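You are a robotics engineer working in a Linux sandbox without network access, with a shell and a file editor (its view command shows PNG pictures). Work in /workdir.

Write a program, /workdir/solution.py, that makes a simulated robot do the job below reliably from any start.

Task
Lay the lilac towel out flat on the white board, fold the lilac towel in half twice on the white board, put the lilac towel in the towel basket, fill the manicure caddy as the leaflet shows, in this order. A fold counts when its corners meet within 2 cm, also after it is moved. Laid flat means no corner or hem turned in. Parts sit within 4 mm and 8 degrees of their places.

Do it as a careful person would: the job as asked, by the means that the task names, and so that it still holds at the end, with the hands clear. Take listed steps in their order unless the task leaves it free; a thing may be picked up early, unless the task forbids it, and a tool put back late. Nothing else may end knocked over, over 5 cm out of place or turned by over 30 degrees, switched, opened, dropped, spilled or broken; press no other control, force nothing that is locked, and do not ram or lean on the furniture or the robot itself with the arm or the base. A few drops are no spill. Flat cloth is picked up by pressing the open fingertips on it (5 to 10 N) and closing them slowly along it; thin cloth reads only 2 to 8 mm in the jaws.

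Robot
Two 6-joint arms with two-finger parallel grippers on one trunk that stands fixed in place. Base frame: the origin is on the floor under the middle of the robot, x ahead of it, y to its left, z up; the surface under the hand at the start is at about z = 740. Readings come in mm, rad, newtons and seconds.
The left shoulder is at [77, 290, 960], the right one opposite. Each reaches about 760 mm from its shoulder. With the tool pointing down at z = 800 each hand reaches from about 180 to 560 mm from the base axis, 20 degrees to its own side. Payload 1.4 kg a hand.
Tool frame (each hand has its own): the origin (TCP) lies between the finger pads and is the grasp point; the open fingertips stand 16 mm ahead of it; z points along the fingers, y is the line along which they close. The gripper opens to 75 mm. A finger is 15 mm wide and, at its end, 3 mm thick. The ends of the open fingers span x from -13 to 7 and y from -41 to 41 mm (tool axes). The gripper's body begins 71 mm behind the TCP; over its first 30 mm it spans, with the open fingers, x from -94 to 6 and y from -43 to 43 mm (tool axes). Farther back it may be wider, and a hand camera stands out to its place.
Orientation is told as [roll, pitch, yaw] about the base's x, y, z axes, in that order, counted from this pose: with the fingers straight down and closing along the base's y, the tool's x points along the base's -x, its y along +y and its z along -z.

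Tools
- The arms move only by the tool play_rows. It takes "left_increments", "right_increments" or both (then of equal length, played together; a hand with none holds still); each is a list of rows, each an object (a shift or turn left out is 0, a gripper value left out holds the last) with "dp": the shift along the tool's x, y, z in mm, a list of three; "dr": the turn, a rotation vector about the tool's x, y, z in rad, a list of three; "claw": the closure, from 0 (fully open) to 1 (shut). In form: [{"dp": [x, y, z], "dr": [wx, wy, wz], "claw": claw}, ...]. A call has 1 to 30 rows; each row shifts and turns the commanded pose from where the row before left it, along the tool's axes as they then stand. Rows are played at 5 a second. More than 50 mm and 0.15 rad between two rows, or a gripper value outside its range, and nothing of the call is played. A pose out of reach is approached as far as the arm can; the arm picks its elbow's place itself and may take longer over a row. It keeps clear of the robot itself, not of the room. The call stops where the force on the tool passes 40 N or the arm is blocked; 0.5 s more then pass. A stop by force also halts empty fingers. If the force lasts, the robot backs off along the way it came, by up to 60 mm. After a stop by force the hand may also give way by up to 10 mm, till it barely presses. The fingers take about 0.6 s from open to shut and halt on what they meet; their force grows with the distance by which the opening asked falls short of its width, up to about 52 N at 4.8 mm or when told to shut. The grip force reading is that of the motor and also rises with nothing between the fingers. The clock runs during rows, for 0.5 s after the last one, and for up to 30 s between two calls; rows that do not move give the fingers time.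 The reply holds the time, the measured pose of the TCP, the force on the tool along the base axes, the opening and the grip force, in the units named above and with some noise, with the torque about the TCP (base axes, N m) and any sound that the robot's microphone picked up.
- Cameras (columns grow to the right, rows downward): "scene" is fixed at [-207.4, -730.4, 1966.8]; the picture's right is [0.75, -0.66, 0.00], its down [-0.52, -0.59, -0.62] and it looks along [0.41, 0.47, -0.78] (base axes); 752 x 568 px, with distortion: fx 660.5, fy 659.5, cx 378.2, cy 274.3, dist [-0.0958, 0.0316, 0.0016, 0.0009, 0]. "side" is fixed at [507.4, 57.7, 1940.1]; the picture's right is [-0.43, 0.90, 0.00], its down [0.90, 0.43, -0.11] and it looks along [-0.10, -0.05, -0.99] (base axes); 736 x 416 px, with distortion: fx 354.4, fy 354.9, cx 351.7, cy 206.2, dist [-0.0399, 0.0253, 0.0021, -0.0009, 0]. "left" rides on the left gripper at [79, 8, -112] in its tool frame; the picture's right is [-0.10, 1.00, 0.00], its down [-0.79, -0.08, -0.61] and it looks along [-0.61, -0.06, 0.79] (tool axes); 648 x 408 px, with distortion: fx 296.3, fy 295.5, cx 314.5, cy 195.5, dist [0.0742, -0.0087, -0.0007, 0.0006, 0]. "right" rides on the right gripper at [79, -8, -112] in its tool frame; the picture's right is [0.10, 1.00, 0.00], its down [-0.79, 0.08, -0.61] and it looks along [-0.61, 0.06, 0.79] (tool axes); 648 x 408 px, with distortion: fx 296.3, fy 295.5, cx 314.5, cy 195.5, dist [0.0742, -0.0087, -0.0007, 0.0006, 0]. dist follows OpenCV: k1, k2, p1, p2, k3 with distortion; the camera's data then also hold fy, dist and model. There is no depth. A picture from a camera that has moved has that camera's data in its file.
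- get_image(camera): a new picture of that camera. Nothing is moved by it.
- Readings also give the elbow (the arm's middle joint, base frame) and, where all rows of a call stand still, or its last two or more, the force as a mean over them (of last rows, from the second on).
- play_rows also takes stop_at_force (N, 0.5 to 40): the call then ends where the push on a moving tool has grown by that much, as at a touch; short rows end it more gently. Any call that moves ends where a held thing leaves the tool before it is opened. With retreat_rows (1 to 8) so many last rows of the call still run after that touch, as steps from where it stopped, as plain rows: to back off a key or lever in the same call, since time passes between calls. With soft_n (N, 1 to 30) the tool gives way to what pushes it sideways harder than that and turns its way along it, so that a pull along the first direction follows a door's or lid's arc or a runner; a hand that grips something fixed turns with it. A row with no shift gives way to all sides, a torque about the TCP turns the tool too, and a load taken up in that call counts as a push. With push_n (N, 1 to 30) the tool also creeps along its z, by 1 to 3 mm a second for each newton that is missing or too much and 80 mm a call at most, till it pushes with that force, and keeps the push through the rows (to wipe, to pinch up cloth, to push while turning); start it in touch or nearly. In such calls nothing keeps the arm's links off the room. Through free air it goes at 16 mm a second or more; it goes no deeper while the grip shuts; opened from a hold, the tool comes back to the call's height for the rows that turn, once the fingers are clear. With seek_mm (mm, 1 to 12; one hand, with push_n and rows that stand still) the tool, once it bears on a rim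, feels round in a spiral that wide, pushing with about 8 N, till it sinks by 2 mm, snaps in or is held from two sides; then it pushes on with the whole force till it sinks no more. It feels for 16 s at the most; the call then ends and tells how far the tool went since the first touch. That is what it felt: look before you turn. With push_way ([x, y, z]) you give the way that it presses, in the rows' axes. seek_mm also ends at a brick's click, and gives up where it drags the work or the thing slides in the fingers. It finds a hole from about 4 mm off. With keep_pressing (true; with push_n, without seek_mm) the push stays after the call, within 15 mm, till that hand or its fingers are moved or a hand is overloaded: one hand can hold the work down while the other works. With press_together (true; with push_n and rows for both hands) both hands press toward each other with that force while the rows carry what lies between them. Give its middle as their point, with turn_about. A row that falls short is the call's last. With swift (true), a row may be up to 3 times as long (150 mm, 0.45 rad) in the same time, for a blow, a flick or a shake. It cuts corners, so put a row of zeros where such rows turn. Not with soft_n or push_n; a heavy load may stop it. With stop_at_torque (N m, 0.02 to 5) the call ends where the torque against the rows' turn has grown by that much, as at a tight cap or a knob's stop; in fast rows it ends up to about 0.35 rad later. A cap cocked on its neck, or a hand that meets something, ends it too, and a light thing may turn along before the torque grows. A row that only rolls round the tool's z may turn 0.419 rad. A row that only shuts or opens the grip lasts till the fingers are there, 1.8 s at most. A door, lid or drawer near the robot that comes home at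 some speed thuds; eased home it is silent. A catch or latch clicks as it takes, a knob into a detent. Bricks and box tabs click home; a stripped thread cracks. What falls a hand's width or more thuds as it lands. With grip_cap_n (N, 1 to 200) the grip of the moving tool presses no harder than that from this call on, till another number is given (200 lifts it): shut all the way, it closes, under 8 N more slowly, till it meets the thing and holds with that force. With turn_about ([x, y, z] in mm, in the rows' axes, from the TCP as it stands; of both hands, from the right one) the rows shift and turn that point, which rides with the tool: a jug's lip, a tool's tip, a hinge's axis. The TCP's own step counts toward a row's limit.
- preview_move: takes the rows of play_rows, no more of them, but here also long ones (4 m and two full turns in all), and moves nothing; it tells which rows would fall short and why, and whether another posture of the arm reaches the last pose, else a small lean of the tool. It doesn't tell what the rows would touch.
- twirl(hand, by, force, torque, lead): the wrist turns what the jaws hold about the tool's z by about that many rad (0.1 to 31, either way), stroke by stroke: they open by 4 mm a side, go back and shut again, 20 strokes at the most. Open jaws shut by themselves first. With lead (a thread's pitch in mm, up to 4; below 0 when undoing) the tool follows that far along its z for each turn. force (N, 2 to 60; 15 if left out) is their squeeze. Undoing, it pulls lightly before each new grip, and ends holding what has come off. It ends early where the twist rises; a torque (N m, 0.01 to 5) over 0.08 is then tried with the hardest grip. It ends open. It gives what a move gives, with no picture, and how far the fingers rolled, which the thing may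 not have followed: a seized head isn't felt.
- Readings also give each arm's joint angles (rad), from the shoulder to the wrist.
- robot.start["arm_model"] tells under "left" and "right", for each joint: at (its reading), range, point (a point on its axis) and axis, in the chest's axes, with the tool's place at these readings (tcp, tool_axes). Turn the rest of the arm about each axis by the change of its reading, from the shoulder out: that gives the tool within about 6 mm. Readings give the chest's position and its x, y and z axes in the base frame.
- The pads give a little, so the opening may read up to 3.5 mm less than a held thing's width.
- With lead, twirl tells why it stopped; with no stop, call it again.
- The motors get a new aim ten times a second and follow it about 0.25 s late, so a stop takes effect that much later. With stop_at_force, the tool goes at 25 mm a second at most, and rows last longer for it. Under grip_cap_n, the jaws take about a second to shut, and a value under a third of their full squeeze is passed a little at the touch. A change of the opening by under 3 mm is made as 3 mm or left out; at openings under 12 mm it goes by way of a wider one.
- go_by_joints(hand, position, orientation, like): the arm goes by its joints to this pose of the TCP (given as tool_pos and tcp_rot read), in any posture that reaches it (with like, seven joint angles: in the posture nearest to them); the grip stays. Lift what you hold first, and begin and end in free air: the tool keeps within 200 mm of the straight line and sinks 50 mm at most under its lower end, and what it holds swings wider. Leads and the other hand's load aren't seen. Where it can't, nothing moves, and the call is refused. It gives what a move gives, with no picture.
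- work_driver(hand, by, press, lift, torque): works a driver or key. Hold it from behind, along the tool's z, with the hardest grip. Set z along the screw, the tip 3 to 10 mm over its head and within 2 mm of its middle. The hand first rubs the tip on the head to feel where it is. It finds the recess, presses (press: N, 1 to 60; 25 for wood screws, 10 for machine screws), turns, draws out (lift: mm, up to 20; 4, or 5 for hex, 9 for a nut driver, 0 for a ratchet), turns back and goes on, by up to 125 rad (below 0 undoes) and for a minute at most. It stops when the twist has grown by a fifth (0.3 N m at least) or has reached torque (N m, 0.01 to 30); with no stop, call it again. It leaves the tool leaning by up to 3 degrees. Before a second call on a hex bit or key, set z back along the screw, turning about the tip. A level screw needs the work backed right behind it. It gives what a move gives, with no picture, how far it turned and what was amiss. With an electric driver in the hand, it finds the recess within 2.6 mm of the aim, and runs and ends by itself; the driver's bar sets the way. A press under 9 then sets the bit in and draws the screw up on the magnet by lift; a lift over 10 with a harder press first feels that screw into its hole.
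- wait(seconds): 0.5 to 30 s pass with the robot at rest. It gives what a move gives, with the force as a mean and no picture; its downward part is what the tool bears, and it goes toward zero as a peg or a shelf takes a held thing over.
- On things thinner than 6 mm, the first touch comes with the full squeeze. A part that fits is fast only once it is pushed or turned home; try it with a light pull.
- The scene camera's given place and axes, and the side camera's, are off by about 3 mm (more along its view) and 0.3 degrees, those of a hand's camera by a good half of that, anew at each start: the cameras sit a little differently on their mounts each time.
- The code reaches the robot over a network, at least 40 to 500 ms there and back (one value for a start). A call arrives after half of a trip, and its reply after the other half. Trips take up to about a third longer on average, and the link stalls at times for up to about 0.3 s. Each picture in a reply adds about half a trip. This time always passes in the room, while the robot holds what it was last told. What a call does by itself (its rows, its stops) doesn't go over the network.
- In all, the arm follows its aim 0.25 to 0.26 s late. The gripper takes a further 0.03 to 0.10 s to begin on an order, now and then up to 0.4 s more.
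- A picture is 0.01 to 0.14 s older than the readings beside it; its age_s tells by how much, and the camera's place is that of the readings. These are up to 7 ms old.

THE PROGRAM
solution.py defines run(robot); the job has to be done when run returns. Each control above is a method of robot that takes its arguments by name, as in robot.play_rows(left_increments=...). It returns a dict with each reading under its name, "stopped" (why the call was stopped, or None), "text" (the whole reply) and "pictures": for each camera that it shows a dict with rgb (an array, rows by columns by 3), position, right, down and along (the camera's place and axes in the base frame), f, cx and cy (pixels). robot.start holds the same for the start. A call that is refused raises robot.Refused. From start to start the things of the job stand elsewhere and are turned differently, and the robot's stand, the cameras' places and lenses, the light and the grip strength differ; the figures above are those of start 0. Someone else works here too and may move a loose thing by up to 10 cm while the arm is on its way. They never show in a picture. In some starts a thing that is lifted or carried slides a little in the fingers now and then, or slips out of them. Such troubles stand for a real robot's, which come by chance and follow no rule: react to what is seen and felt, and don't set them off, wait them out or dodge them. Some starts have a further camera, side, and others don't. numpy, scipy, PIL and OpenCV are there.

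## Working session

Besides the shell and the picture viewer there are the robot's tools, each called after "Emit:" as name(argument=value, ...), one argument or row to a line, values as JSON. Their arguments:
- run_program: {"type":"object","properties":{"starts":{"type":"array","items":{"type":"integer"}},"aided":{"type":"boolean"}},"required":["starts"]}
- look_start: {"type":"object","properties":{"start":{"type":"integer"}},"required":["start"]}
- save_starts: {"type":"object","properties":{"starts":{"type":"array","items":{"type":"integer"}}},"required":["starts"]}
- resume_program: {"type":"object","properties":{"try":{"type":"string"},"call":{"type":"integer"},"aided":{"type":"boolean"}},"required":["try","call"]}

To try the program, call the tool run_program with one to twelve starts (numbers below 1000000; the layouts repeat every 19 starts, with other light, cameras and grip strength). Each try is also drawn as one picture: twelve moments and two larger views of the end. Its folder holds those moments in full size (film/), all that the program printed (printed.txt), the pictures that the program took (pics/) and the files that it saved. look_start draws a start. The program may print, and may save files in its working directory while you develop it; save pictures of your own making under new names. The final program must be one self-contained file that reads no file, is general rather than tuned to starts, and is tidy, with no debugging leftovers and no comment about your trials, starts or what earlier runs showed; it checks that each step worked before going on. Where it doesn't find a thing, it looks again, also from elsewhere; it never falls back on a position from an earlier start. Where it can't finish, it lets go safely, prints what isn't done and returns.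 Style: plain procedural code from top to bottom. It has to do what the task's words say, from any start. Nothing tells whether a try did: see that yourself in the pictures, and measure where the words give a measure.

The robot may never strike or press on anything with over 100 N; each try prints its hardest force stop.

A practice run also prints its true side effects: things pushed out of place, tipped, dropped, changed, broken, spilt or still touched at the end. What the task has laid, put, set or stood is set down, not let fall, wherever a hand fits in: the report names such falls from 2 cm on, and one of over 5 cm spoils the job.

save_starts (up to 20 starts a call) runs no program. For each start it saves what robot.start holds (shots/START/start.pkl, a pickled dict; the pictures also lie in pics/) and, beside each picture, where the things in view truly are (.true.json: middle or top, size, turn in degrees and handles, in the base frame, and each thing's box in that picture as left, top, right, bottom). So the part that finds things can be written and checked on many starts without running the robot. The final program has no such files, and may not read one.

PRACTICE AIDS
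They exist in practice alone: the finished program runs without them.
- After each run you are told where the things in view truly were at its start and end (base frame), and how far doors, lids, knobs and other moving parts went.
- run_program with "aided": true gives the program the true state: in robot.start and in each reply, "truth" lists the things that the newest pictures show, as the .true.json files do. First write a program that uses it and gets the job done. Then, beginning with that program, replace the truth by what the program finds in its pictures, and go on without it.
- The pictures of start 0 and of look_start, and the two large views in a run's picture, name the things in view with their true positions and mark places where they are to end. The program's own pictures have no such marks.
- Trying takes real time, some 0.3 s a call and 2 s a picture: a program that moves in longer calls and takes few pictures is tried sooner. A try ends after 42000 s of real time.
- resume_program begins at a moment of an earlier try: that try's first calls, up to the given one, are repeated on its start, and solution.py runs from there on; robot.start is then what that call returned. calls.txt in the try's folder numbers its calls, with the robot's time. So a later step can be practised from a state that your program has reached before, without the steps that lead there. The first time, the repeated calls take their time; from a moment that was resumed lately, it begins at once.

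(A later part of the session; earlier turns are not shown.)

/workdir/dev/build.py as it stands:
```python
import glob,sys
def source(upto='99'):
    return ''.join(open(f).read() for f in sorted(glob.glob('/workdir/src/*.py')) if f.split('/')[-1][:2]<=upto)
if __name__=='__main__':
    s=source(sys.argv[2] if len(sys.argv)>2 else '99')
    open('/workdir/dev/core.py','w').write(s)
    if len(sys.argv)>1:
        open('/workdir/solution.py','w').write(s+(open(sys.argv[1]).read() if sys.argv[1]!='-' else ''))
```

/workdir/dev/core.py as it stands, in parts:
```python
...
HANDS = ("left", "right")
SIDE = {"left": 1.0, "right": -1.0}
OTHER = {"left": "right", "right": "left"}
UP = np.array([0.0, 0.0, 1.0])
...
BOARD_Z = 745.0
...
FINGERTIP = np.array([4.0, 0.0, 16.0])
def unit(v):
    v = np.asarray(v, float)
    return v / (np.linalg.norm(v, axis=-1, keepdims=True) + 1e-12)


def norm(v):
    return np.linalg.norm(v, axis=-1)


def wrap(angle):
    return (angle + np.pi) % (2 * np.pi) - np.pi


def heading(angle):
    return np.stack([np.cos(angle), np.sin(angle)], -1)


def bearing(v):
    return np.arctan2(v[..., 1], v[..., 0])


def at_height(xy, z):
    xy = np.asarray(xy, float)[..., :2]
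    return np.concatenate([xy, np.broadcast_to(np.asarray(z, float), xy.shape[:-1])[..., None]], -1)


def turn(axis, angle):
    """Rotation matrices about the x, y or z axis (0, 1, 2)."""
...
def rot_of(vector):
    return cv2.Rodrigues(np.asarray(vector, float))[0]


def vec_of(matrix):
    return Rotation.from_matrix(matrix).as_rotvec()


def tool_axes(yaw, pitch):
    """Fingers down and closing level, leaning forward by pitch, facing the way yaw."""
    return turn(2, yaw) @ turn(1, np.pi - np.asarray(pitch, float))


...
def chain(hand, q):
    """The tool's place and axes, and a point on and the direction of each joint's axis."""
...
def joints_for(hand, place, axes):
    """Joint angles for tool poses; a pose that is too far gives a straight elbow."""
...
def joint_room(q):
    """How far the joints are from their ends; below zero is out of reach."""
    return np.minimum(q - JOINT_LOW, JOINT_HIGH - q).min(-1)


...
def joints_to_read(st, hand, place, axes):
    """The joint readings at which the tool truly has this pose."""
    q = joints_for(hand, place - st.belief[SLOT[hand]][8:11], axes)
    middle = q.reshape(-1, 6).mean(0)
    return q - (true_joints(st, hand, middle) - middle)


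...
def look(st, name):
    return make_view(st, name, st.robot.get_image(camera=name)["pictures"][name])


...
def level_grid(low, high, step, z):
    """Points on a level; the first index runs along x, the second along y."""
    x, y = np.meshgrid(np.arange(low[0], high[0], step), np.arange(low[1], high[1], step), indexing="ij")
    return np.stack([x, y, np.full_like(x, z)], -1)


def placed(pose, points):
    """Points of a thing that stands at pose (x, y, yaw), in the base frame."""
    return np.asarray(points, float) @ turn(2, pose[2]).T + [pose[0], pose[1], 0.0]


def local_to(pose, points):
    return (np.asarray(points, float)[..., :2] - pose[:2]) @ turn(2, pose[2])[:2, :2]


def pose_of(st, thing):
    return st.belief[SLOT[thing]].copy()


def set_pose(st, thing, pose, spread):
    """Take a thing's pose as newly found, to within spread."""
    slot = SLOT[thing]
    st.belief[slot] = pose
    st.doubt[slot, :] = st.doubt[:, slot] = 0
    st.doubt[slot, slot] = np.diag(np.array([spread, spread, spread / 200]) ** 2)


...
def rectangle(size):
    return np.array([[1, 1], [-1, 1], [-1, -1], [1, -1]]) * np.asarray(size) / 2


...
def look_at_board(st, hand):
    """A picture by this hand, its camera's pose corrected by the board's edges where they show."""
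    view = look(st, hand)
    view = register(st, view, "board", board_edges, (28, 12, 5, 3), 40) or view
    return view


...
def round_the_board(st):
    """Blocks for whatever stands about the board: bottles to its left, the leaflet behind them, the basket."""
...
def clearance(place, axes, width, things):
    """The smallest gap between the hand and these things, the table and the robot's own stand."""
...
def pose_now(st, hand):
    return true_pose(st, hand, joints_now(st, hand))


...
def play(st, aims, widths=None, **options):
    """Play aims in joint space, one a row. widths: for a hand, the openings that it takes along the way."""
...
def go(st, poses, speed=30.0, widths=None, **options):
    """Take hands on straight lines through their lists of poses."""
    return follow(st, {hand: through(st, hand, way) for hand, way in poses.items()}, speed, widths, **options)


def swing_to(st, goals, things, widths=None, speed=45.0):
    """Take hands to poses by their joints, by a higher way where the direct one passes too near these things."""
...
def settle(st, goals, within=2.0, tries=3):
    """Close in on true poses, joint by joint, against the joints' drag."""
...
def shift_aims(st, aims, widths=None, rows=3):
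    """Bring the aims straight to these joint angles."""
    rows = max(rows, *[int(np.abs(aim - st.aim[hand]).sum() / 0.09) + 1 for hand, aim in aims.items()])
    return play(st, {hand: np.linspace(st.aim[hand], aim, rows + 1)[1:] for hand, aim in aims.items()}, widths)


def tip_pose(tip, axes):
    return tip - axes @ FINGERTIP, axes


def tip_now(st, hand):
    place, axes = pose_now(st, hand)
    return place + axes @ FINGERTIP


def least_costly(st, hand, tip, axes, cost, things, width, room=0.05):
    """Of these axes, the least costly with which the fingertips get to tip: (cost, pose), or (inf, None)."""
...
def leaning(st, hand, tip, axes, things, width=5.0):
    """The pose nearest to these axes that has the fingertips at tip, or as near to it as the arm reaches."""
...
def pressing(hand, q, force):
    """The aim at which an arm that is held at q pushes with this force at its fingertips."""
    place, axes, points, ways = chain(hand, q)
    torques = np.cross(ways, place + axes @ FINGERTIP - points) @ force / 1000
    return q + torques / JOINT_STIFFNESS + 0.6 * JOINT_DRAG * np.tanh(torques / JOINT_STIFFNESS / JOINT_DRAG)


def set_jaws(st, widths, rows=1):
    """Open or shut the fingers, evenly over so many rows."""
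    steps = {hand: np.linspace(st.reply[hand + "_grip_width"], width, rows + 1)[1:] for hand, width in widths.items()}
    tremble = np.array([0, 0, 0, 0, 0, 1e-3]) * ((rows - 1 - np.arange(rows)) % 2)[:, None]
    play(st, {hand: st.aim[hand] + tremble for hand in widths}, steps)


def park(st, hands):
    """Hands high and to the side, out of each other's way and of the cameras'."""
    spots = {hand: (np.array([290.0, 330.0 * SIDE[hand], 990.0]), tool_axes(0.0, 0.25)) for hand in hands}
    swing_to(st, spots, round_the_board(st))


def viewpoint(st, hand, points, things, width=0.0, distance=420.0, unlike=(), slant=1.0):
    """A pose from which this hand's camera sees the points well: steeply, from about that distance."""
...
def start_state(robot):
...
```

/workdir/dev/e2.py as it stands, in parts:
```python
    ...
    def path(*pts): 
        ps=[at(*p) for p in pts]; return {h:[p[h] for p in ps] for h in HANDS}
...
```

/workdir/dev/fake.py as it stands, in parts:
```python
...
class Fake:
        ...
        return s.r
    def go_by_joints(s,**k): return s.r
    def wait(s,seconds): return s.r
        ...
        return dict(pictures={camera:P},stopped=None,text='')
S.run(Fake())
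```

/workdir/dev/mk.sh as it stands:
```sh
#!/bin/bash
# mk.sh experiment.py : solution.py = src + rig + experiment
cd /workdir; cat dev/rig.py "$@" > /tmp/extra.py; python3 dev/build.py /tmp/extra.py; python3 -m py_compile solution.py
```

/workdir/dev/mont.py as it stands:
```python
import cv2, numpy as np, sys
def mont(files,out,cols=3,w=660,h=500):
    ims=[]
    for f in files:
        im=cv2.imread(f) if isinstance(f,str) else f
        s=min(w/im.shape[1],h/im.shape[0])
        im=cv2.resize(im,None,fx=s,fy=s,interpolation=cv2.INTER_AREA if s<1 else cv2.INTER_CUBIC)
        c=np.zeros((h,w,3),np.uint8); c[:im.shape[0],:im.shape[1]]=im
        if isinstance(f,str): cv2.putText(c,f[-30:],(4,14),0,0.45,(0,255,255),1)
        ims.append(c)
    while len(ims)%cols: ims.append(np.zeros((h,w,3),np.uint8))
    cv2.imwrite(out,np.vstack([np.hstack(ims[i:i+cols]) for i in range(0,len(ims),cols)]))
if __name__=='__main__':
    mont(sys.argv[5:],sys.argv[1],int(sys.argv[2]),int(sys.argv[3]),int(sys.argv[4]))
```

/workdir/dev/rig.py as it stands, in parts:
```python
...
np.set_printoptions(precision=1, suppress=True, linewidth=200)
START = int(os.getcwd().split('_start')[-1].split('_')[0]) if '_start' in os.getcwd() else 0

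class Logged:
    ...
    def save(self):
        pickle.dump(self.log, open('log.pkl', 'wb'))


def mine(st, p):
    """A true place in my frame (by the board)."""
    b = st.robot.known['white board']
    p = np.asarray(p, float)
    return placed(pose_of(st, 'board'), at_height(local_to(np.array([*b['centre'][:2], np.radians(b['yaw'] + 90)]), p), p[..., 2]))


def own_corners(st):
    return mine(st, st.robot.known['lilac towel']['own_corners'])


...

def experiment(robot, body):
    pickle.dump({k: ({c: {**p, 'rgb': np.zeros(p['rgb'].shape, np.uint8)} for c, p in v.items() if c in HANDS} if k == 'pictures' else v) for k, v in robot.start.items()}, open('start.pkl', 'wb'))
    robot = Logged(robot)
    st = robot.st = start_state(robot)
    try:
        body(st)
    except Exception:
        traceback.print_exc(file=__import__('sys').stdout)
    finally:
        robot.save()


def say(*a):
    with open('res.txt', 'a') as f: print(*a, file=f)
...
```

```bash
cd /workdir; python3 - <<'E'
s=open('dev/rig.py').read()
old=s[s.index('def experiment'):s.index('def say')]
new='''def resumed(robot):
    """The state that an earlier try had at the call from which this one goes on."""
    import glob
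    here = robot.start
    for d in sorted(glob.glob('/workdir/runs/*_start%d' % START) + glob.glob('/workdir/runs/*_start%d_*' % START), reverse=True):
        if not os.path.exists(d + '/log.pkl') or os.path.samefile(d, '.'): continue
        L = pickle.load(open(d + '/log.pkl', 'rb'))
        for i, l in enumerate(L):
            r = l['r']
            if 't' in r and abs(r['t'] - here['t']) < 0.6 and all(norm(np.subtract(r[h + '_tool_pos'], here[h + '_tool_pos'])) < 1.5 for h in HANDS):
                say('resumed from', d, l['n'], r['t'], here['t'])
                first = pickle.load(open(d + '/start.pkl', 'rb'))
                st = start_state(SimpleNamespace(start=first))
                shots = [e for e in L if e['doubt'] is not None]
                st.doubt = ([e for e in shots if e['n'] > l['n']] or shots[-1:])[0]['doubt'].astype(float)
                st.robot, st.reply, st.belief, st.aim, st.seen_at = robot, here, l['belief'].copy(), dict(l['aim']), dict(l['seen_at'])
                robot.known = {**l['truth'], **robot.known}
                return st, first
    raise SystemExit('no such moment')


def experiment(robot, body):
    robot = Logged(robot)
    if robot.start['t'] > 0.5:
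        st, first = resumed(robot)
    else:
        st, first = start_state(robot), robot.start
    robot.st = st
    pickle.dump({k: ({c: {**p, 'rgb': np.zeros(p['rgb'].shape, np.uint8)} for c, p in v.items() if c in HANDS} if k == 'pictures' else v) for k, v in first.items()}, open('start.pkl', 'wb'))
    try:
        body(st)
    except Exception:
        traceback.print_exc(file=__import__('sys').stdout)
    finally:
        robot.save()


'''
s=s.replace(old,new).replace("START = int(","RUN = int(os.path.basename(os.getcwd()).split('_')[0]) if os.path.basename(os.getcwd())[0].isdigit() else int(os.environ.get('RUN', 0))\nSTART = int(")
open('dev/rig.py','w').write(s)
E
cat > dev/e3.py <<'E'

def board_points(st):
    return placed(pose_of(st,'board'),level_grid((-200,-240),(201,241),80,745).reshape(-1,3))
def survey(st, hands, points=None):
    views=[]
    for h in hands:
        swing_to(st,{h:viewpoint(st,h,board_points(st) if points is None else points,round_the_board(st))},round_the_board(st),{h:0.0})
        views.append(look_at_board(st,h))
        park(st,[h])
    return views
def show(st,tag,hands=()):
    B=pose_of(st,'board'); C=own_corners(st); st.robot.tag=tag
    say(tag,'#%d t=%.0f'%(len(st.robot.log),st.reply['t']),np.c_[local_to(B,C),C[:,2]-745].round().astype(int).tolist(),
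        *['%s%s w%.1f'%(h[0],np.r_[local_to(B,tip_now(st,h)),tip_now(st,h)[2]-745].round().astype(int).tolist(),st.reply[h+'_grip_width']) for h in hands],
        {k:v for k,v in st.robot.known['lilac towel'].items() if k not in('name','centre','corners','own_corners','box')})
def level_pose(st,h,spot,closing,width,spins=(0.0,),best_pitch=0.25):
    spin,side,pitch=[g.ravel() for g in np.meshgrid(np.array(spins),[-1,1],np.arange(-6,22)*0.05)]
    axes=tool_axes(bearing(closing)+spin+side*np.pi/2,pitch)
    return least_costly(st,h,at_height(spot,BOARD_Z),axes,np.abs(pitch-best_pitch)+1.5*np.abs(spin),round_the_board(st),width,0.07)
def edge_plan(st,h,edge,inward,depth,margin=7,thick=3.0,sweep=1.0,best_pitch=0.15):
    """outer finger on the board beyond edge, inner finger depth inside"""
    width=depth+margin; mid=edge+inward*(depth-margin)/2
    R=level_pose(st,h,mid,inward,width,best_pitch=best_pitch)[1][1]
    R=rot_of(np.cross(np.r_[inward,0],UP)*thick/width)@R
    end=mid+inward*sweep*(width/2-3)
    return SimpleNamespace(start=tip_pose(at_height(mid,BOARD_Z+thick/2),R),end=tip_pose(at_height(end,BOARD_Z+thick),R),width=width)
def straddle_plan(st,h,corner,d,depth,width):
    R=level_pose(st,h,corner+d*depth,heading(bearing(d)+np.pi/2),width)[1][1]
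    P=tip_pose(at_height(corner+d*depth,BOARD_Z),R)
    return SimpleNamespace(start=P,end=P,width=width)
def pinch(st,plans,force=7.0,rows=8,high=14):
    things=round_the_board(st); widths={h:p.width for h,p in plans.items()}; poses={h:p.start for h,p in plans.items()}
    swing_to(st,{h:leaning(st,h,p+R@FINGERTIP+(60+high)*UP,R,things,widths[h]) for h,(p,R) in poses.items()},things,widths)
    for h in poses: look_at_board(st,h)
    near={h:(p+high*UP,R) for h,(p,R) in poses.items()}
    go(st,{h:[near[h]] for h in poses},18); settle(st,near,2.5,1)
    go(st,{h:[(p+3*UP,R)] for h,(p,R) in poses.items()},8)
    push=lambda h,P: pressing(h,joints_to_read(st,h,P[0]+1*UP,P[1]),-force*UP)
    shift_aims(st,{h:push(h,P) for h,P in poses.items()},rows=3); show(st,' pressed',plans)
    play(st,{h:np.linspace(st.aim[h],push(h,p.end),rows+1)[1:] for h,p in plans.items()},{h:np.linspace(p.width,0,rows+1)[1:] for h,p in plans.items()}); show(st,' pinched',plans)
def carry_over(st,targets,apex,height,lean=0.0):
    things=round_the_board(st); way={}
    for h,t in targets.items():
        a=tip_now(st,h); R=pose_now(st,h)[1]; b=at_height(t,BOARD_Z+height); ax=np.cross(UP,unit((b-a)*[1,1,0]))
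        way[h]=[leaning(st,h,a+(b-a)*s+apex*z*UP,rot_of(ax*lean*s)@R,things) for s,z in ((0.04,0.15),(0.25,0.68),(0.5,1),(0.8,0.55),(0.97,0.12),(1,0))]
    ok=go(st,{h:w[:3] for h,w in way.items()},14); show(st,' apex',targets)
    for h in targets: look(st,h)
    ok=go(st,{h:w[3:] for h,w in way.items()},12); settle(st,{h:w[-1] for h,w in way.items()},3,1); show(st,' over',targets)
    for h in targets: look(st,h)
def let_go(st,outward,width,steps):
    things=round_the_board(st)
    set_jaws(st,{h:width for h in outward},3); show(st,' opened',outward)
    for h in outward: look(st,h)
    go(st,{h:[leaning(st,h,tip_now(st,h)+np.r_[o*f,u],pose_now(st,h)[1],things,width) for f,u in steps] for h,o in outward.items()},14); show(st,' clear',outward)
    for h in outward: look(st,h)
def sorted_corners(st):
    C=own_corners(st); L=local_to(pose_of(st,'board'),C)
    return {(far,h):int(np.argmax(L@[1 if far else -1,SIDE[h]])) for far in(0,1) for h in HANDS}
def body(st):
    V=[dict(kind='edge',d=55,m=7,out=((0,20),(45,40),(60,80)),w=40),dict(kind='straddle',D=16,W=50,out=((0,30),(0,80)),w=30),dict(kind='edge',d=36,m=7,out=((0,30),(0,80)),w=40)][RUN%3]; say(V)
    n=sorted_corners(st); C=own_corners(st)[:,:2]; plans={}; targets={}; outward={}
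    for h in HANDS:
        a,b=C[n[0,h]],C[n[1,h]]; v=unit(b-a); u=unit(C[n[0,OTHER[h]]]-a); u2=unit(C[n[1,OTHER[h]]]-b); outward[h]=v
        if V['kind']=='edge': plans[h]=edge_plan(st,h,a+u*20,v,V['d'],V['m']); targets[h]=b+u2*20-v*V['d']
        else: plans[h]=straddle_plan(st,h,a,unit(u+v),V['D'],V['W']); targets[h]=b+unit(u2-v)*V['D']
    show(st,'flat'); pinch(st,plans)
    carry_over(st,targets,0.8*norm(targets['left']-tip_now(st,'left')[:2])/2,16)
    let_go(st,outward,V['w'],V['out']); park(st,HANDS); survey(st,HANDS); show(st,'FOLD1')
    C=own_corners(st); say('  errors',[(C[n[0,h]]-C[n[1,h]]).round().tolist() for h in HANDS]); st.robot.save()
    C=C[:,:2]; v=unit(outward['left']+outward['right']); u=unit(C[n[1,'left']]-C[n[1,'right']])
    ends={h:(C[n[0,h]]+C[n[1,h]])/2 for h in HANDS}; gap=abs((C[n[0,'right']]-C[n[1,'right']])@u)/2
    h='right'; d=55; inset=55
    pinch(st,{h:edge_plan(st,h,ends['right']-v*inset,u,d,7+gap,6.0,best_pitch=0.3)},9.0,high=25)
    t=ends['left']-v*inset-u*d
    carry_over(st,{h:t},0.8*norm(t-tip_now(st,h)[:2])/2,30)
    let_go(st,{h:u},45,((0,20),(45,40),(60,80))); park(st,[h]); survey(st,HANDS); show(st,'FOLD2')
def run(robot): experiment(robot,body)
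E
dev/mk.sh dev/e3.py; cat > /tmp/fk.py <<'E'
import re
s=open('/workdir/dev/fake.py').read()
if 'NOBOARD' not in s:
    s=s.replace("S.run(Fake())","""_ss=S.start_state
def ss(r):
    st=_ss(r)
    if os.environ.get('NOBOARD') and hasattr(r,'known'):
        b=r.known['white board']; S.set_pose(st,'board',[*b['centre'][:2],np.radians(b['yaw']+90)],10)
    return st
S.start_state=ss
if os.path.exists('res.txt'): os.remove('res.txt')
S.run(Fake())""")
    open('/workdir/dev/fake.py','w').write(s)
E
python3 /tmp/fk.py; for r in 0 1; do RUN=$r NOBOARD=1 FLAT=1 python3 dev/fake.py 14; cut -c1-170 /tmp/fake_start14/res.txt | tail -4; done
```

```text
 over #39 t=64 [[-149, 172, 3], [-130, -187, 3], [149, -172, 3], [130, 187, 3]] r[-61, 123, 32] w2.0 {'top_z': 805.0, 'lies_open': 1.0}
 opened #41 t=65 [[-149, 172, 3], [-130, -187, 3], [149, -172, 3], [130, 187, 3]] r[-61, 123, 32] w45.0 {'top_z': 805.0, 'lies_open': 1.0}
 clear #43 t=68 [[-149, 172, 3], [-130, -187, 3], [149, -172, 3], [130, 187, 3]] r[-64, 185, 118] w45.0 {'top_z': 805.0, 'lies_open': 1.0}
FOLD2 #51 t=84 [[-149, 172, 3], [-130, -187, 3], [149, -172, 3], [130, 187, 3]] {'top_z': 805.0, 'lies_open': 1.0}
 over #39 t=65 [[-149, 172, 3], [-130, -187, 3], [149, -172, 3], [130, 187, 3]] r[-61, 123, 32] w2.0 {'top_z': 805.0, 'lies_open': 1.0}
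 opened #41 t=66 [[-149, 172, 3], [-130, -187, 3], [149, -172, 3], [130, 187, 3]] r[-61, 123, 32] w45.0 {'top_z': 805.0, 'lies_open': 1.0}
 clear #43 t=69 [[-149, 172, 3], [-130, -187, 3], [149, -172, 3], [130, 187, 3]] r[-64, 185, 118] w45.0 {'top_z': 805.0, 'lies_open': 1.0}
FOLD2 #51 t=85 [[-149, 172, 3], [-130, -187, 3], [149, -172, 3], [130, 187, 3]] {'top_z': 805.0, 'lies_open': 1.0}
```

Emit:
resume_program(
  try="006_start14",
  call=53,
  aided=true,
)

```text
start 14: the program ran to its end; ended at 218 s after 50 calls; force stops 0; side effects: none; picture: runs/007_start14/film.png
truly, at the start (base frame, mm): lilac towel middle [518.0, -62.0, 763.0], its own corners [[449.0, 23.0, 748.0], [428.0, -104.0, 748.0], [590.0, -109.0, 748.0], [536.0, 24.0, 748.0]], 32% lying open; white board top [475.0, -59.0, 744.0], turned -93.0 degrees; towel basket top [450.0, -435.0, 745.0], turned -90.0 degrees; manicure caddy middle [555.0, 358.0, 753.0], turned 83.0 degrees; base coat bottle middle [359.0, 400.0, 780.0], turned -40.0 degrees; red lacquer bottle middle [291.0, 231.0, 776.0], turned -41.0 degrees; plum lacquer bottle middle [343.0, 219.0, 780.0], turned -90.0 degrees; top coat bottle middle [449.0, 432.0, 776.0], turned 43.0 degrees; remover bottle middle [342.0, 301.0, 789.0], turned -53.0 degrees; cuticle oil bottle middle [414.0, 380.0, 785.0], turned -90.0 degrees; hand cream pot middle [414.0, 305.0, 771.0], turned -90.0 degrees; white board middle [475.0, -59.0, 742.0], turned -93.0 degrees; bottle tray middle [380.0, 305.0, 744.0], turned -90.0 degrees; towel basket middle [450.0, -435.0, 762.0], turned -90.0 degrees
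truly, at the end (base frame, mm): lilac towel middle [528.0, 31.0, 760.0], its own corners [[603.0, 121.0, 760.0], [573.0, 106.0, 758.0], [589.0, 111.0, 748.0], [540.0, 116.0, 767.0]], 27% lying open; white board top [475.0, -59.0, 744.0], turned -93.0 degrees; towel basket top [450.0, -435.0, 745.0], turned -90.0 degrees; manicure caddy middle [555.0, 358.0, 753.0], turned 83.0 degrees; base coat bottle middle [359.0, 400.0, 780.0], turned -40.0 degrees; red lacquer bottle middle [291.0, 231.0, 776.0], turned -41.0 degrees; plum lacquer bottle middle [343.0, 219.0, 780.0], turned -90.0 degrees; top coat bottle middle [449.0, 432.0, 776.0], turned 43.0 degrees; remover bottle middle [342.0, 301.0, 789.0], turned -53.0 degrees; cuticle oil bottle middle [414.0, 380.0, 785.0], turned -90.0 degrees; hand cream pot middle [414.0, 305.0, 771.0], turned -90.0 degrees; bottle tray middle [380.0, 305.0, 744.0], turned -90.0 degrees; towel basket middle [450.0, -435.0, 762.0], turned -90.0 degrees; white board middle [475.0, -59.0, 742.0], turned -93.0 degrees
```

Emit:
resume_program(
  try="006_start14",
  call=53,
  aided=true,
)

```text
start 14: the program ran to its end; ended at 208 s after 50 calls; force stops 0; side effects: none; picture: runs/008_start14/film.png
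truly, at the start (base frame, mm): lilac towel middle [518.0, -62.0, 763.0], its own corners [[449.0, 23.0, 748.0], [428.0, -104.0, 748.0], [590.0, -109.0, 748.0], [536.0, 24.0, 748.0]], 32% lying open; white board top [475.0, -59.0, 744.0], turned -93.0 degrees; towel basket top [450.0, -435.0, 745.0], turned -90.0 degrees; manicure caddy middle [555.0, 358.0, 753.0], turned 83.0 degrees; base coat bottle middle [359.0, 400.0, 780.0], turned -40.0 degrees; red lacquer bottle middle [291.0, 231.0, 776.0], turned -41.0 degrees; plum lacquer bottle middle [343.0, 219.0, 780.0], turned -90.0 degrees; top coat bottle middle [449.0, 432.0, 776.0], turned 43.0 degrees; remover bottle middle [342.0, 301.0, 789.0], turned -53.0 degrees; cuticle oil bottle middle [414.0, 380.0, 785.0], turned -90.0 degrees; hand cream pot middle [414.0, 305.0, 771.0], turned -90.0 degrees; white board middle [475.0, -59.0, 742.0], turned -93.0 degrees; bottle tray middle [380.0, 305.0, 744.0], turned -90.0 degrees; towel basket middle [450.0, -435.0, 762.0], turned -90.0 degrees
truly, at the end (base frame, mm): lilac towel middle [526.0, 25.0, 759.0], its own corners [[594.0, 115.0, 763.0], [600.0, 101.0, 755.0], [588.0, 115.0, 748.0], [598.0, 95.0, 765.0]], 26% lying open; white board top [475.0, -59.0, 744.0], turned -93.0 degrees; towel basket top [450.0, -435.0, 745.0], turned -90.0 degrees; manicure caddy middle [555.0, 358.0, 753.0], turned 83.0 degrees; base coat bottle middle [359.0, 400.0, 780.0], turned -40.0 degrees; red lacquer bottle middle [291.0, 231.0, 776.0], turned -41.0 degrees; plum lacquer bottle middle [343.0, 219.0, 780.0], turned -90.0 degrees; top coat bottle middle [449.0, 432.0, 776.0], turned 43.0 degrees; remover bottle middle [342.0, 301.0, 789.0], turned -53.0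 degrees; cuticle oil bottle middle [414.0, 380.0, 785.0], turned -90.0 degrees; hand cream pot middle [414.0, 305.0, 771.0], turned -90.0 degrees; bottle tray middle [380.0, 305.0, 744.0], turned -90.0 degrees; towel basket middle [450.0, -435.0, 762.0], turned -90.0 degrees; white board middle [475.0, -59.0, 742.0], turned -93.0 degrees
```

```bash
cd /workdir; ls -ltr --time-style=full-iso runs | tail -3; for d in runs/00[78]*; do ls -l --time-style=full-iso $d/start.pkl $d/log.pkl; cat $d/res.txt | cut -c1-200; done
```

```text
drwxr-xr-x 4 agent agent 4096 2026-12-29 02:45:55.905027022 +0000 006_start12
drwxr-xr-x 4 agent agent 4096 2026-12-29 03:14:11.369088990 +0000 007_start14
drwxr-xr-x 4 agent agent 4096 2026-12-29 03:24:55.373112528 +0000 008_start14
-rw-r--r-- 1 agent agent  439088 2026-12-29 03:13:47.034631867 +0000 runs/007_start14/log.pkl
-rw-r--r-- 1 agent agent 1592797 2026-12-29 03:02:55.548125138 +0000 runs/007_start14/start.pkl
resumed from /workdir/runs/006_start14 53 114.7 114.7
{'kind': 'straddle', 'D': 16, 'W': 50, 'out': ((0, 30), (0, 80)), 'w': 30}
flat #0 t=115 [[-153, -177, 11], [-156, 181, 3], [115, 187, 3], [112, -178, 12]] {'top_z': 757.0, 'lies_open': 1.0}
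 pressed #7 t=125 [[-153, -179, 3], [-156, 181, 3], [115, 187, 3], [112, -178, 12]] l[-143, 172, 1] w50.1 r[-144, -166, -1] w50.4 {'top_z': 757.0, 'lies_open': 1.0}
 pinched #8 t=137 [[-157, -175, 9], [-155, 182, 4], [99, 187, 3], [103, -179, 11]] l[-148, 166, 0] w5.6 r[-145, -164, -1] w6.8 {'top_z': 761.0, 'lies_open': 0.9}
 apex #9 t=142 [[-37, -173, 115], [-27, 179, 110], [99, 186, 3], [103, -179, 11]] l[-21, 167, 108] w2.7 r[-23, -161, 106] w4.0 {'top_z': 865.0, 'lies_open': 0.52}
 over #13 t=148 [[86, -170, 24], [102, 183, 16], [107, 183, 3], [106, -179, 5]] l[104, 168, 16] w2.7 r[101, -158, 16] w4.0 {'top_z': 775.0, 'lies_open': 0.42}
 opened #16 t=154 [[95, -173, 38], [79, 170, 8], [95, 180, 3], [106, -181, 5]] l[100, 175, 13] w29.6 r[101, -166, 15] w30.0 {'top_z': 789.0, 'lies_open': 0.43}
 clear #19 t=158 [[172, -159, 3], [81, 172, 14], [96, 181, 3], [105, -181, 6]] l[98, 175, 88] w29.6 r[99, -166, 91] w30.0 {'top_z': 786.0, 'lies_open': 0.47}
FOLD1 #28 t=174 [[172, -159, 3], [81, 172, 14], [96, 181, 3], [105, -181, 6]] {'top_z': 786.0, 'lies_open': 0.47}
  errors [[-15.0, -8.0, 11.0], [68.0, 17.0, -3.0]]
 pressed #33 t=183 [[171, -159, 3], [81, 172, 14], [96, 181, 3], [105, -181, 6]] r[80, -153, 1] w72.0 {'top_z': 786.0, 'lies_open': 0.47}
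 pinched #34 t=185 [[151, -167, 28], [84, 165, 15], [101, 174, 3], [95, -138, 15]] r[72, -133, 4] w8.5 {'top_z': 787.0, 'lies_open': 0.44}
 apex #35 t=190 [[133, -37, 146], [84, 165, 13], [101, 174, 3], [74, -13, 126]] r[52, -8, 118] w8.5 {'top_z': 901.0, 'lies_open': 0.27}
 over #38 t=196 [[120, 120, 78], [89, 170, 14], [104, 177, 3], [58, 111, 41]] r[36, 118, 31] w8.6 {'top_z': 823.0, 'lies_open': 0.23}
 opened #40 t=197 [[125, 143, 62], [90, 170, 14], [105, 176, 3], [60, 102, 48]] r[37, 123, 30] w44.6 {'top_z': 808.0, 'lies_open': 0.23}
 clear #42 t=201 [[118, 186, 15], [89, 170, 13], [105, 176, 3], [56, 178, 22]] r[34, 182, 101] w44.6 {'top_z': 786.0, 'lies_open': 0.27}
FOLD2 #50 t=218 [[118, 186, 15], [89, 170, 13], [105, 176, 3], [56, 178, 22]] {'top_z': 786.0, 'lies_open': 0.27}
-rw-r--r-- 1 agent agent  440987 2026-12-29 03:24:32.506064364 +0000 runs/008_start14/log.pkl
-rw-r--r-- 1 agent agent 1592797 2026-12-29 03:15:02.301090852 +0000 runs/008_start14/start.pkl
resumed from /workdir/runs/006_start14 53 114.7 114.7
{'kind': 'edge', 'd': 36, 'm': 7, 'out': ((0, 30), (0, 80)), 'w': 40}
flat #0 t=115 [[-153, -177, 11], [-156, 181, 3], [115, 187, 3], [112, -178, 12]] {'top_z': 757.0, 'lies_open': 1.0}
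 pressed #7 t=126 [[-155, -178, 5], [-157, 181, 3], [115, 187, 3], [112, -178, 12]] l[-143, 163, 1] w43.2 r[-141, -158, 1] w43.6 {'top_z': 757.0, 'lies_open': 1.0}
 pinched #8 t=128 [[-138, -177, 3], [-136, 178, 5], [104, 189, 3], [106, -178, 11]] l[-137, 165, 1] w4.0 r[-132, -159, 1] w5.5 {'top_z': 764.0, 'lies_open': 0.95}
 apex #9 t=132 [[-36, -179, 94], [-28, 175, 96], [104, 189, 3], [106, -178, 11]] l[-28, 166, 94] w4.0 r[-29, -160, 94] w5.5 {'top_z': 856.0, 'lies_open': 0.6}
 over #13 t=137 [[71, -179, 17], [73, 176, 15], [100, 190, 3], [107, -178, 11]] l[75, 167, 14] w4.0 r[78, -158, 16] w5.5 {'top_z': 785.0, 'lies_open': 0.5}
 opened #16 t=144 [[94, -177, 34], [94, 173, 33], [101, 190, 3], [107, -178, 11]] l[80, 164, 19] w40.0 r[79, -159, 16] w39.6 {'top_z': 779.0, 'lies_open': 0.5}
 clear #19 t=147 [[111, -178, 18], [114, 175, 12], [101, 190, 3], [108, -178, 9]] l[77, 165, 92] w40.0 r[76, -160, 91] w39.6 {'top_z': 764.0, 'lies_open': 0.51}
FOLD1 #28 t=164 [[111, -178, 18], [114, 175, 12], [101, 190, 3], [108, -178, 9]] {'top_z': 764.0, 'lies_open': 0.51}
  errors [[12.0, -15.0, 9.0], [3.0, -1.0, 9.0]]
 pressed #33 t=172 [[111, -177, 17], [114, 175, 12], [101, 190, 3], [108, -178, 9]] r[51, -158, 1] w62.3 {'top_z': 764.0, 'lies_open': 0.5}
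 pinched #34 t=175 [[100, -164, 30], [116, 165, 13], [103, 179, 3], [92, -167, 18]] r[50, -138, 6] w8.7 {'top_z': 780.0, 'lies_open': 0.47}
 apex #35 t=180 [[105, -27, 137], [116, 165, 13], [103, 179, 3], [98, -31, 130]] r[49, -7, 121] w8.1 {'top_z': 892.0, 'lies_open': 0.3}
 over #38 t=186 [[109, 101, 49], [116, 166, 12], [104, 180, 3], [101, 95, 42]] r[53, 121, 27] w7.9 {'top_z': 798.0, 'lies_open': 0.25}
 opened #40 t=187 [[109, 144, 58], [116, 166, 12], [104, 180, 3], [112, 140, 51]] r[57, 127, 29] w45.0 {'top_z': 803.0, 'lies_open': 0.26}
 clear #42 t=191 [[110, 180, 18], [116, 166, 10], [104, 180, 3], [115, 160, 20]] r[54, 186, 101] w45.0 {'top_z': 786.0, 'lies_open': 0.26}
FOLD2 #50 t=208 [[110, 180, 18], [116, 166, 10], [104, 180, 3], [115, 160, 20]] {'top_z': 786.0, 'lies_open': 0.26}
```

```bash
cd /workdir; ls runs/008_start14/pics | tr '\n' ' '; python3 - <<'E'
import pickle,glob,numpy as np
S=[]
for d in glob.glob('/workdir/runs/00[678]*'):
    for l in pickle.load(open(d+'/log.pkl','rb')):
        C=np.array(l['truth']['lilac towel']['own_corners']); S.append(np.r_[np.linalg.norm(C-np.roll(C,-1,0),axis=1),np.linalg.norm(C[0]-C[2]),np.linalg.norm(C[1]-C[3])])
print(np.percentile(S,[90,97,99.5,100],axis=0).round())
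E
cd runs/008_start14/pics; python3 ../../../dev/mont.py ../../../v/m1.png 4 486 306 $(ls *.png | grep -v "^000" | head -20)
```

```text
076_left.json 076_left.png 077_right.json 077_right.png 085_left.json 085_left.png 086_right.json 086_right.png 090_left.json 090_left.png 091_right.json 091_right.png 094_left.json 094_left.png 095_right.json 095_right.png 097_left.json 097_left.png 098_right.json 098_right.png 102_left.json 102_left.png 106_right.json 106_right.png 109_right.json 109_right.png 116_right.json 116_right.png 120_right.json 120_right.png 122_right.json 122_right.png 124_right.json 124_right.png 128_left.json 128_left.png 131_right.json 131_right.png [[362. 271. 366. 269. 450. 444.]
 [366. 274. 368. 273. 455. 454.]
 [369. 277. 370. 277. 463. 462.]
 [370. 278. 370. 277. 463. 462.]]
```

View /workdir/v/m1.png

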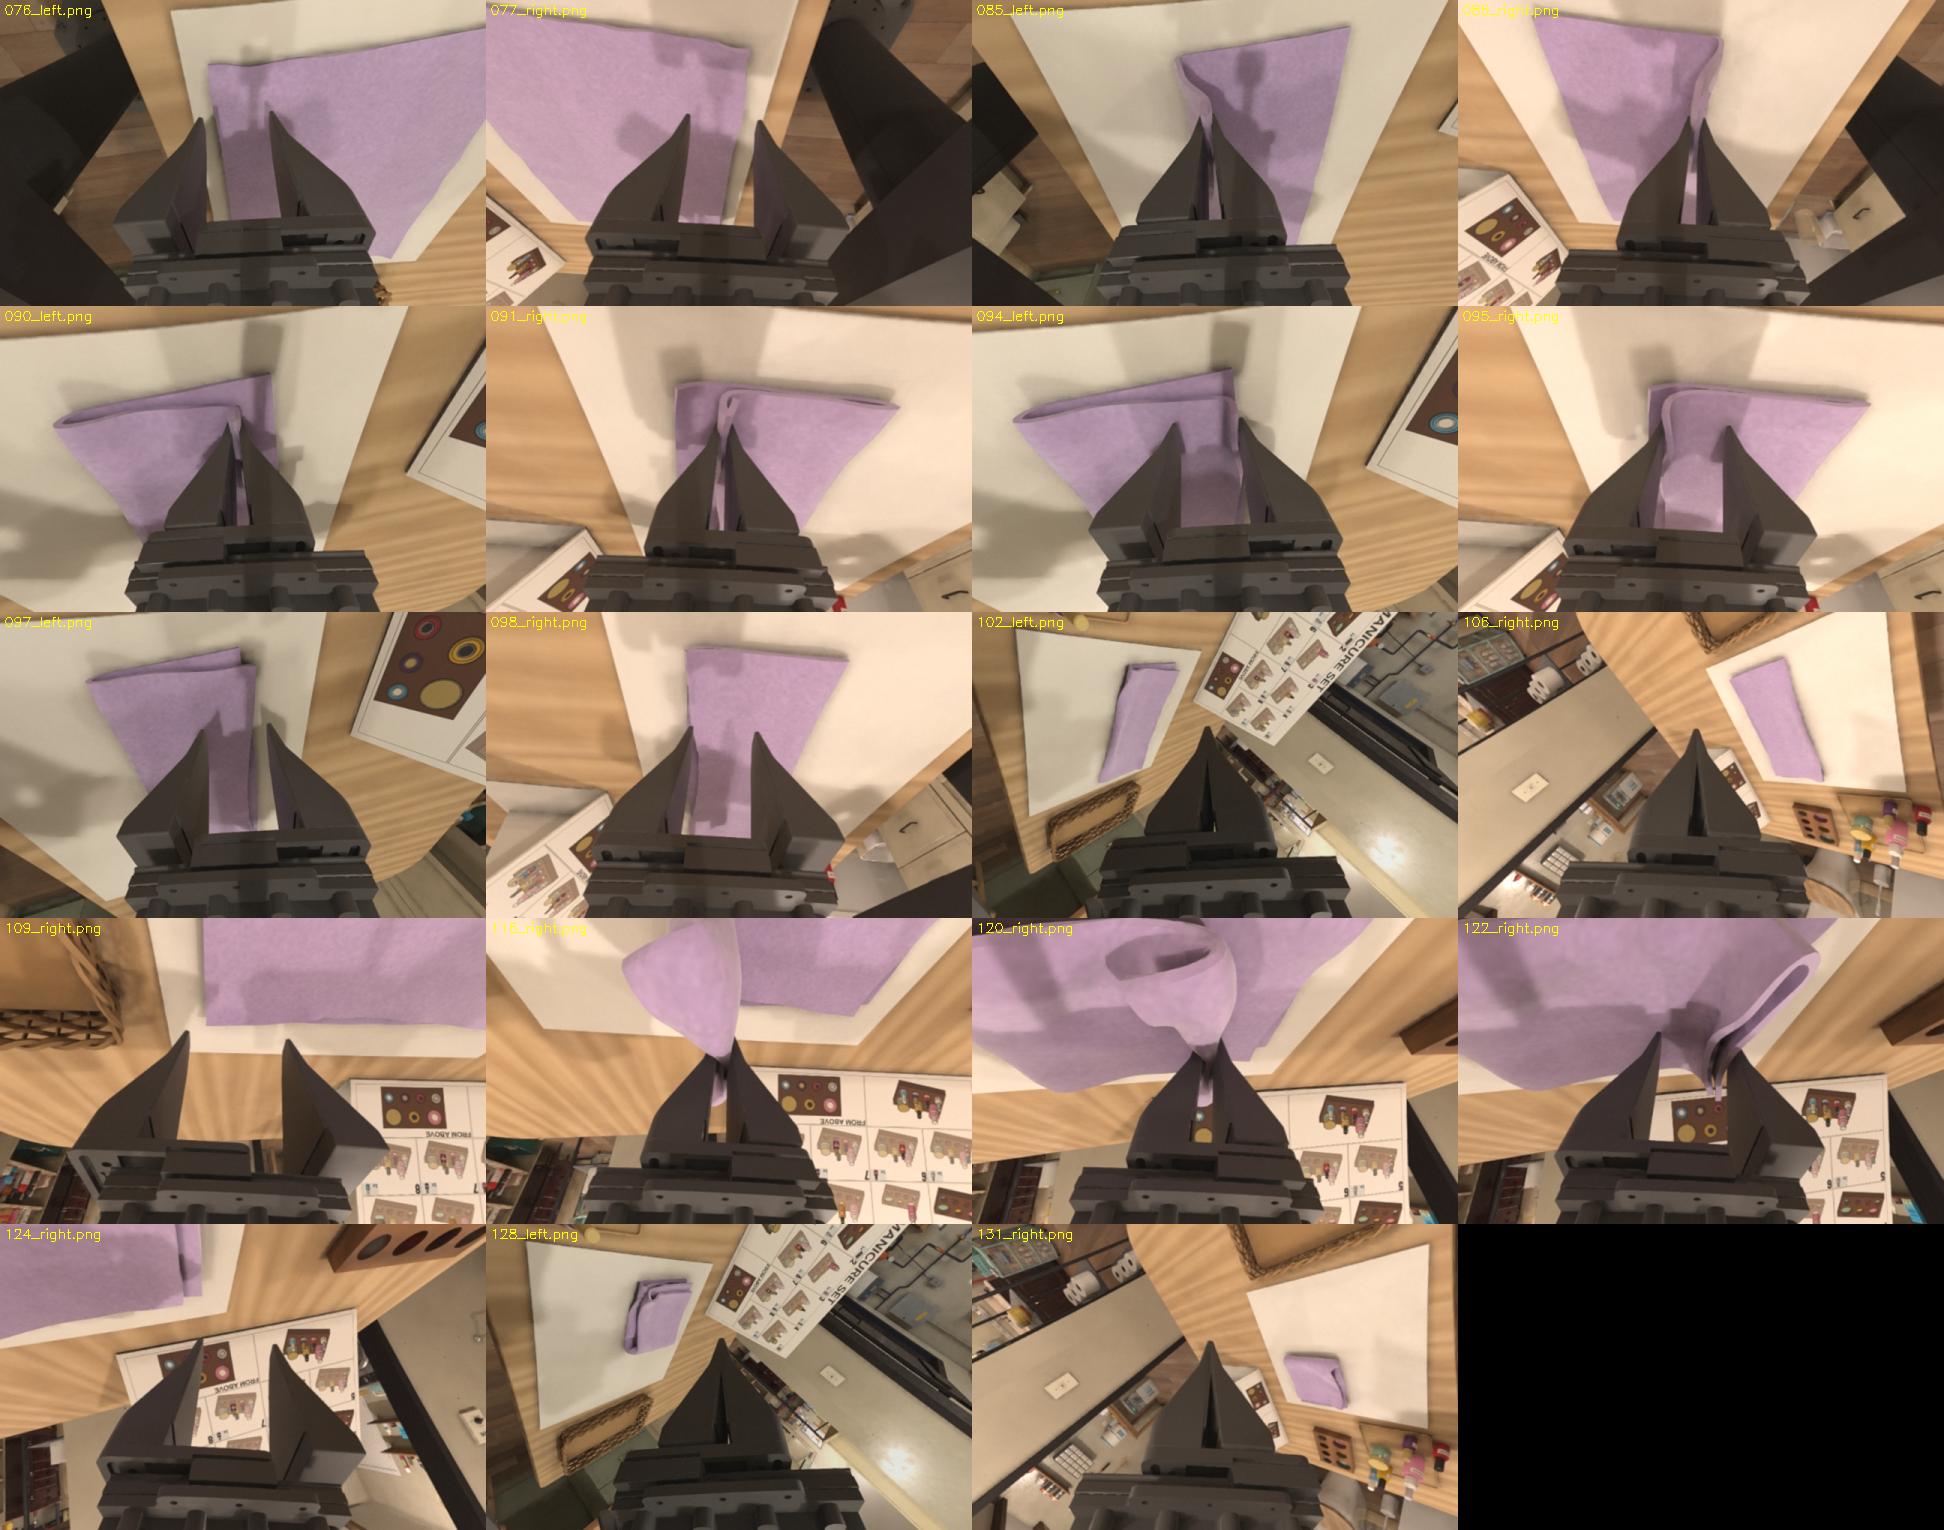

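```bash
cd /workdir; tail -3 runs/008_start14/calls.txt; python3 - <<'E'
s=open('dev/e3.py').read()
s=s[:s.index('def body')]
s+='''
def stack_frame(st):
    t=st.robot.known['lilac towel']; C=own_corners(st)[:,:2].mean(0); K=mine(st,np.array(t['corners']))[:,:2]
    n=norm(K-C).argmin(); a,b=K[(n+1)%4]-K[n],K[n-1]-K[n]
    if norm(a)<norm(b): a,b=b,a
    return K[n],a,b
def spread(st):
    C=own_corners(st)[:,:2]; say('  spread',norm(C[:,None]-C).max().round(1),(C-C.mean(0)).round().tolist())
def move_stack(st,edge,inward,length,depth,goal,way,thick,floor=BOARD_Z):
    h='right'; things=round_the_board(st)
    pinch(st,{h:edge_plan(st,h,edge,inward,depth,8,thick,best_pitch=0.3)},10.0,high=45)
    a=tip_now(st,h); R=pose_now(st,h)[1]; L=length-depth; i3=np.r_[inward,0]
    go(st,{h:[leaning(st,h,a+i3*f+u*UP,R,things) for f,u in ((0,15),(0.3*L,0.7*L),(0.7*L,L+70))]},16); show(st,' hang',[h]); spread(st); look(st,'scene'); look(st,h)
    R=turn(2,wrap(bearing(way)-bearing(inward)))@R; w3=np.r_[way,0]; end=at_height(goal,floor+24)+w3*(depth-length/2)
    P=[leaning(st,h,end+w3*f+u*UP,R,things) for f,u in ((L-5,L+45),(L-10,L-5),(0.62*L,0.72*L),(0.2*L,0.3*L),(0,0))]
    go(st,{h:P[:1]},25); go(st,{h:P[1:]},12); show(st,' laid',[h]); spread(st)
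    let_go(st,{h:-way},45,((0,25),(0,80))); spread(st); park(st,[h]); survey(st,[h]); show(st,'MOVED')
def probe(st):
    rng=np.random.default_rng(0); out=[]
    for h in HANDS:
        swing_to(st,{h:(np.array([400.,170*SIDE[h],900]),tool_axes(0,0.1))},[],{h:40.})
        p0,R0=chain(h,st.aim[h])[:2]
        while len(out)<(250 if h=='left' else 500):
            tip=np.array([rng.uniform(200,330),rng.uniform(-60,300)*SIDE[h],rng.choice([745,760,820,900,1000,1080])]); R=tool_axes(rng.uniform(-2.2,1.0)*SIDE[h],rng.uniform(-0.3,0.6))@turn(0,rng.normal(0,0.1))
            p=tip-R@FINGERTIP; q=joints_for(h,p,R)
            if joint_room(q)<0.05 or clearance(p,R,40.,[])<-25 or clearance(p,R,40.,[])>90: continue
            r=st.robot.robot.preview_move(**{h+'_increments':[dict(dp=(R0.T@(p-p0)).tolist(),dr=vec_of(R0.T@R).tolist())]})
            out.append((h,q,r['text']))
        park(st,[h])
    pickle.dump(out,open('probe.pkl','wb'))
def body(st):
    B=pose_of(st,'board'); spread(st); show(st,'begin')
    K,a,b=stack_frame(st); say(K,a,b); 
    if RUN%2:
        move_stack(st,K+a+b/2,-unit(a),norm(a),42,B[:2]+[-10,-20],heading(B[2]),12)
        K,a,b=stack_frame(st); say(K,a,b); probe(st)
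    else:
        k=mine(st,st.robot.known['towel basket']['centre'])
        move_stack(st,K+b*0.4,unit(a),norm(a),50,k[:2],heading(0),12)
        c=mine(st,st.robot.known['manicure caddy']['centre']); pts=at_height(c[:2]+rectangle((150,200)),766); seen=[]
        for dist in (230,230,230,330):
            P=viewpoint(st,'left',pts,round_the_board(st),distance=dist,unlike=seen); swing_to(st,{'left':P},round_the_board(st),{'left':0.}); seen.append(look_at_board(st,'left').place)
        park(st,['left'])
def run(robot): experiment(robot,body)
'''
open('dev/e4.py','w').write(s)
s=open('dev/fake.py').read()
s=s.replace("    def go_by_joints","    def preview_move(s,**k): return dict(text='')\n    def go_by_joints")
open('dev/fake.py','w').write(s)
E
dev/mk.sh dev/e4.py;  for r in 0 1; do RUN=$r NOBOARD=1 python3 dev/fake.py 14; cut -c1-170 /tmp/fake_start14/res.txt | tail -2; done
```

```text
101 204.7 s play_rows
102 204.8 s get_image
103 207.9 s play_rows
  spread 193.1 [[-52.0, 64.0], [-73.0, -62.0], [89.0, -68.0], [35.0, 66.0]]
MOVED #21 t=43 [[-30, 81, 3], [-45, -47, 3], [117, -44, 3], [57, 86, 3]] {'top_z': 805.0, 'lies_open': 0.32}
MOVED #20 t=46 [[-30, 81, 3], [-45, -47, 3], [117, -44, 3], [57, 86, 3]] {'top_z': 805.0, 'lies_open': 0.32}
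[ 428. -104.] [178. -65.] [  6. 133.]
```

Emit:
resume_program(
  try="008_start14",
  call=103,
  aided=true,
)

```text
start 14: the program ran to its end; ended at 326 s after 523 calls; force stops 0; side effects: none; picture: runs/009_start14/film.png
truly, at the start (base frame, mm): lilac towel middle [518.0, -62.0, 763.0], its own corners [[449.0, 23.0, 748.0], [428.0, -104.0, 748.0], [590.0, -109.0, 748.0], [536.0, 24.0, 748.0]], 32% lying open; white board top [475.0, -59.0, 744.0], turned -93.0 degrees; towel basket top [450.0, -435.0, 745.0], turned -90.0 degrees; manicure caddy middle [555.0, 358.0, 753.0], turned 83.0 degrees; base coat bottle middle [359.0, 400.0, 780.0], turned -40.0 degrees; red lacquer bottle middle [291.0, 231.0, 776.0], turned -41.0 degrees; plum lacquer bottle middle [343.0, 219.0, 780.0], turned -90.0 degrees; top coat bottle middle [449.0, 432.0, 776.0], turned 43.0 degrees; remover bottle middle [342.0, 301.0, 789.0], turned -53.0 degrees; cuticle oil bottle middle [414.0, 380.0, 785.0], turned -90.0 degrees; hand cream pot middle [414.0, 305.0, 771.0], turned -90.0 degrees; white board middle [475.0, -59.0, 742.0], turned -93.0 degrees; bottle tray middle [380.0, 305.0, 744.0], turned -90.0 degrees; towel basket middle [450.0, -435.0, 762.0], turned -90.0 degrees
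truly, at the end (base frame, mm): lilac towel middle [473.0, -74.0, 760.0], its own corners [[578.0, -125.0, 759.0], [567.0, -131.0, 754.0], [557.0, -129.0, 748.0], [557.0, -129.0, 765.0]], 27% lying open; white board top [475.0, -59.0, 744.0], turned -93.0 degrees; towel basket top [450.0, -435.0, 745.0], turned -90.0 degrees; manicure caddy middle [555.0, 358.0, 753.0], turned 83.0 degrees; base coat bottle middle [359.0, 400.0, 780.0], turned -40.0 degrees; red lacquer bottle middle [291.0, 231.0, 776.0], turned -41.0 degrees; plum lacquer bottle middle [343.0, 219.0, 780.0], turned -90.0 degrees; top coat bottle middle [449.0, 432.0, 776.0], turned 43.0 degrees; remover bottle middle [342.0, 301.0, 789.0], turned -53.0 degrees; cuticle oil bottle middle [414.0, 380.0, 785.0], turned -90.0 degrees; hand cream pot middle [414.0, 305.0, 771.0], turned -90.0 degrees; bottle tray middle [380.0, 305.0, 744.0], turned -90.0 degrees; towel basket middle [450.0, -435.0, 762.0], turned -90.0 degrees; white board middle [475.0, -59.0, 742.0], turned -93.0 degrees
```

Emit:
resume_program(
  try="008_start14",
  call=103,
  aided=true,
)

```text
start 14: the program ran to its end; ended at 274 s after 30 calls; force stops 0; side effects: none; picture: runs/010_start14/film.png
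truly, at the start (base frame, mm): lilac towel middle [518.0, -62.0, 763.0], its own corners [[449.0, 23.0, 748.0], [428.0, -104.0, 748.0], [590.0, -109.0, 748.0], [536.0, 24.0, 748.0]], 32% lying open; white board top [475.0, -59.0, 744.0], turned -93.0 degrees; towel basket top [450.0, -435.0, 745.0], turned -90.0 degrees; manicure caddy middle [555.0, 358.0, 753.0], turned 83.0 degrees; base coat bottle middle [359.0, 400.0, 780.0], turned -40.0 degrees; red lacquer bottle middle [291.0, 231.0, 776.0], turned -41.0 degrees; plum lacquer bottle middle [343.0, 219.0, 780.0], turned -90.0 degrees; top coat bottle middle [449.0, 432.0, 776.0], turned 43.0 degrees; remover bottle middle [342.0, 301.0, 789.0], turned -53.0 degrees; cuticle oil bottle middle [414.0, 380.0, 785.0], turned -90.0 degrees; hand cream pot middle [414.0, 305.0, 771.0], turned -90.0 degrees; white board middle [475.0, -59.0, 742.0], turned -93.0 degrees; bottle tray middle [380.0, 305.0, 744.0], turned -90.0 degrees; towel basket middle [450.0, -435.0, 762.0], turned -90.0 degrees
truly, at the end (base frame, mm): lilac towel middle [476.0, -283.0, 766.0], its own corners [[368.0, -304.0, 748.0], [569.0, -197.0, 756.0], [554.0, -185.0, 748.0], [415.0, -281.0, 748.0]], 26% lying open; white board top [476.0, -37.0, 744.0], turned -94.0 degrees; towel basket top [439.0, -368.0, 745.0], turned -94.0 degrees; manicure caddy middle [555.0, 358.0, 753.0], turned 83.0 degrees; base coat bottle middle [360.0, 402.0, 780.0], turned -41.0 degrees; red lacquer bottle middle [291.0, 231.0, 776.0], turned -41.0 degrees; plum lacquer bottle middle [343.0, 222.0, 780.0], turned -90.0 degrees; top coat bottle middle [449.0, 432.0, 776.0], turned 43.0 degrees; remover bottle middle [342.0, 303.0, 789.0], turned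 -54.0 degrees; cuticle oil bottle middle [415.0, 381.0, 785.0], turned -91.0 degrees; hand cream pot middle [414.0, 306.0, 771.0], turned -90.0 degrees; bottle tray middle [380.0, 307.0, 744.0], turned -91.0 degrees; towel basket middle [439.0, -368.0, 762.0], turned -94.0 degrees; white board middle [476.0, -37.0, 742.0], turned -94.0 degrees
```

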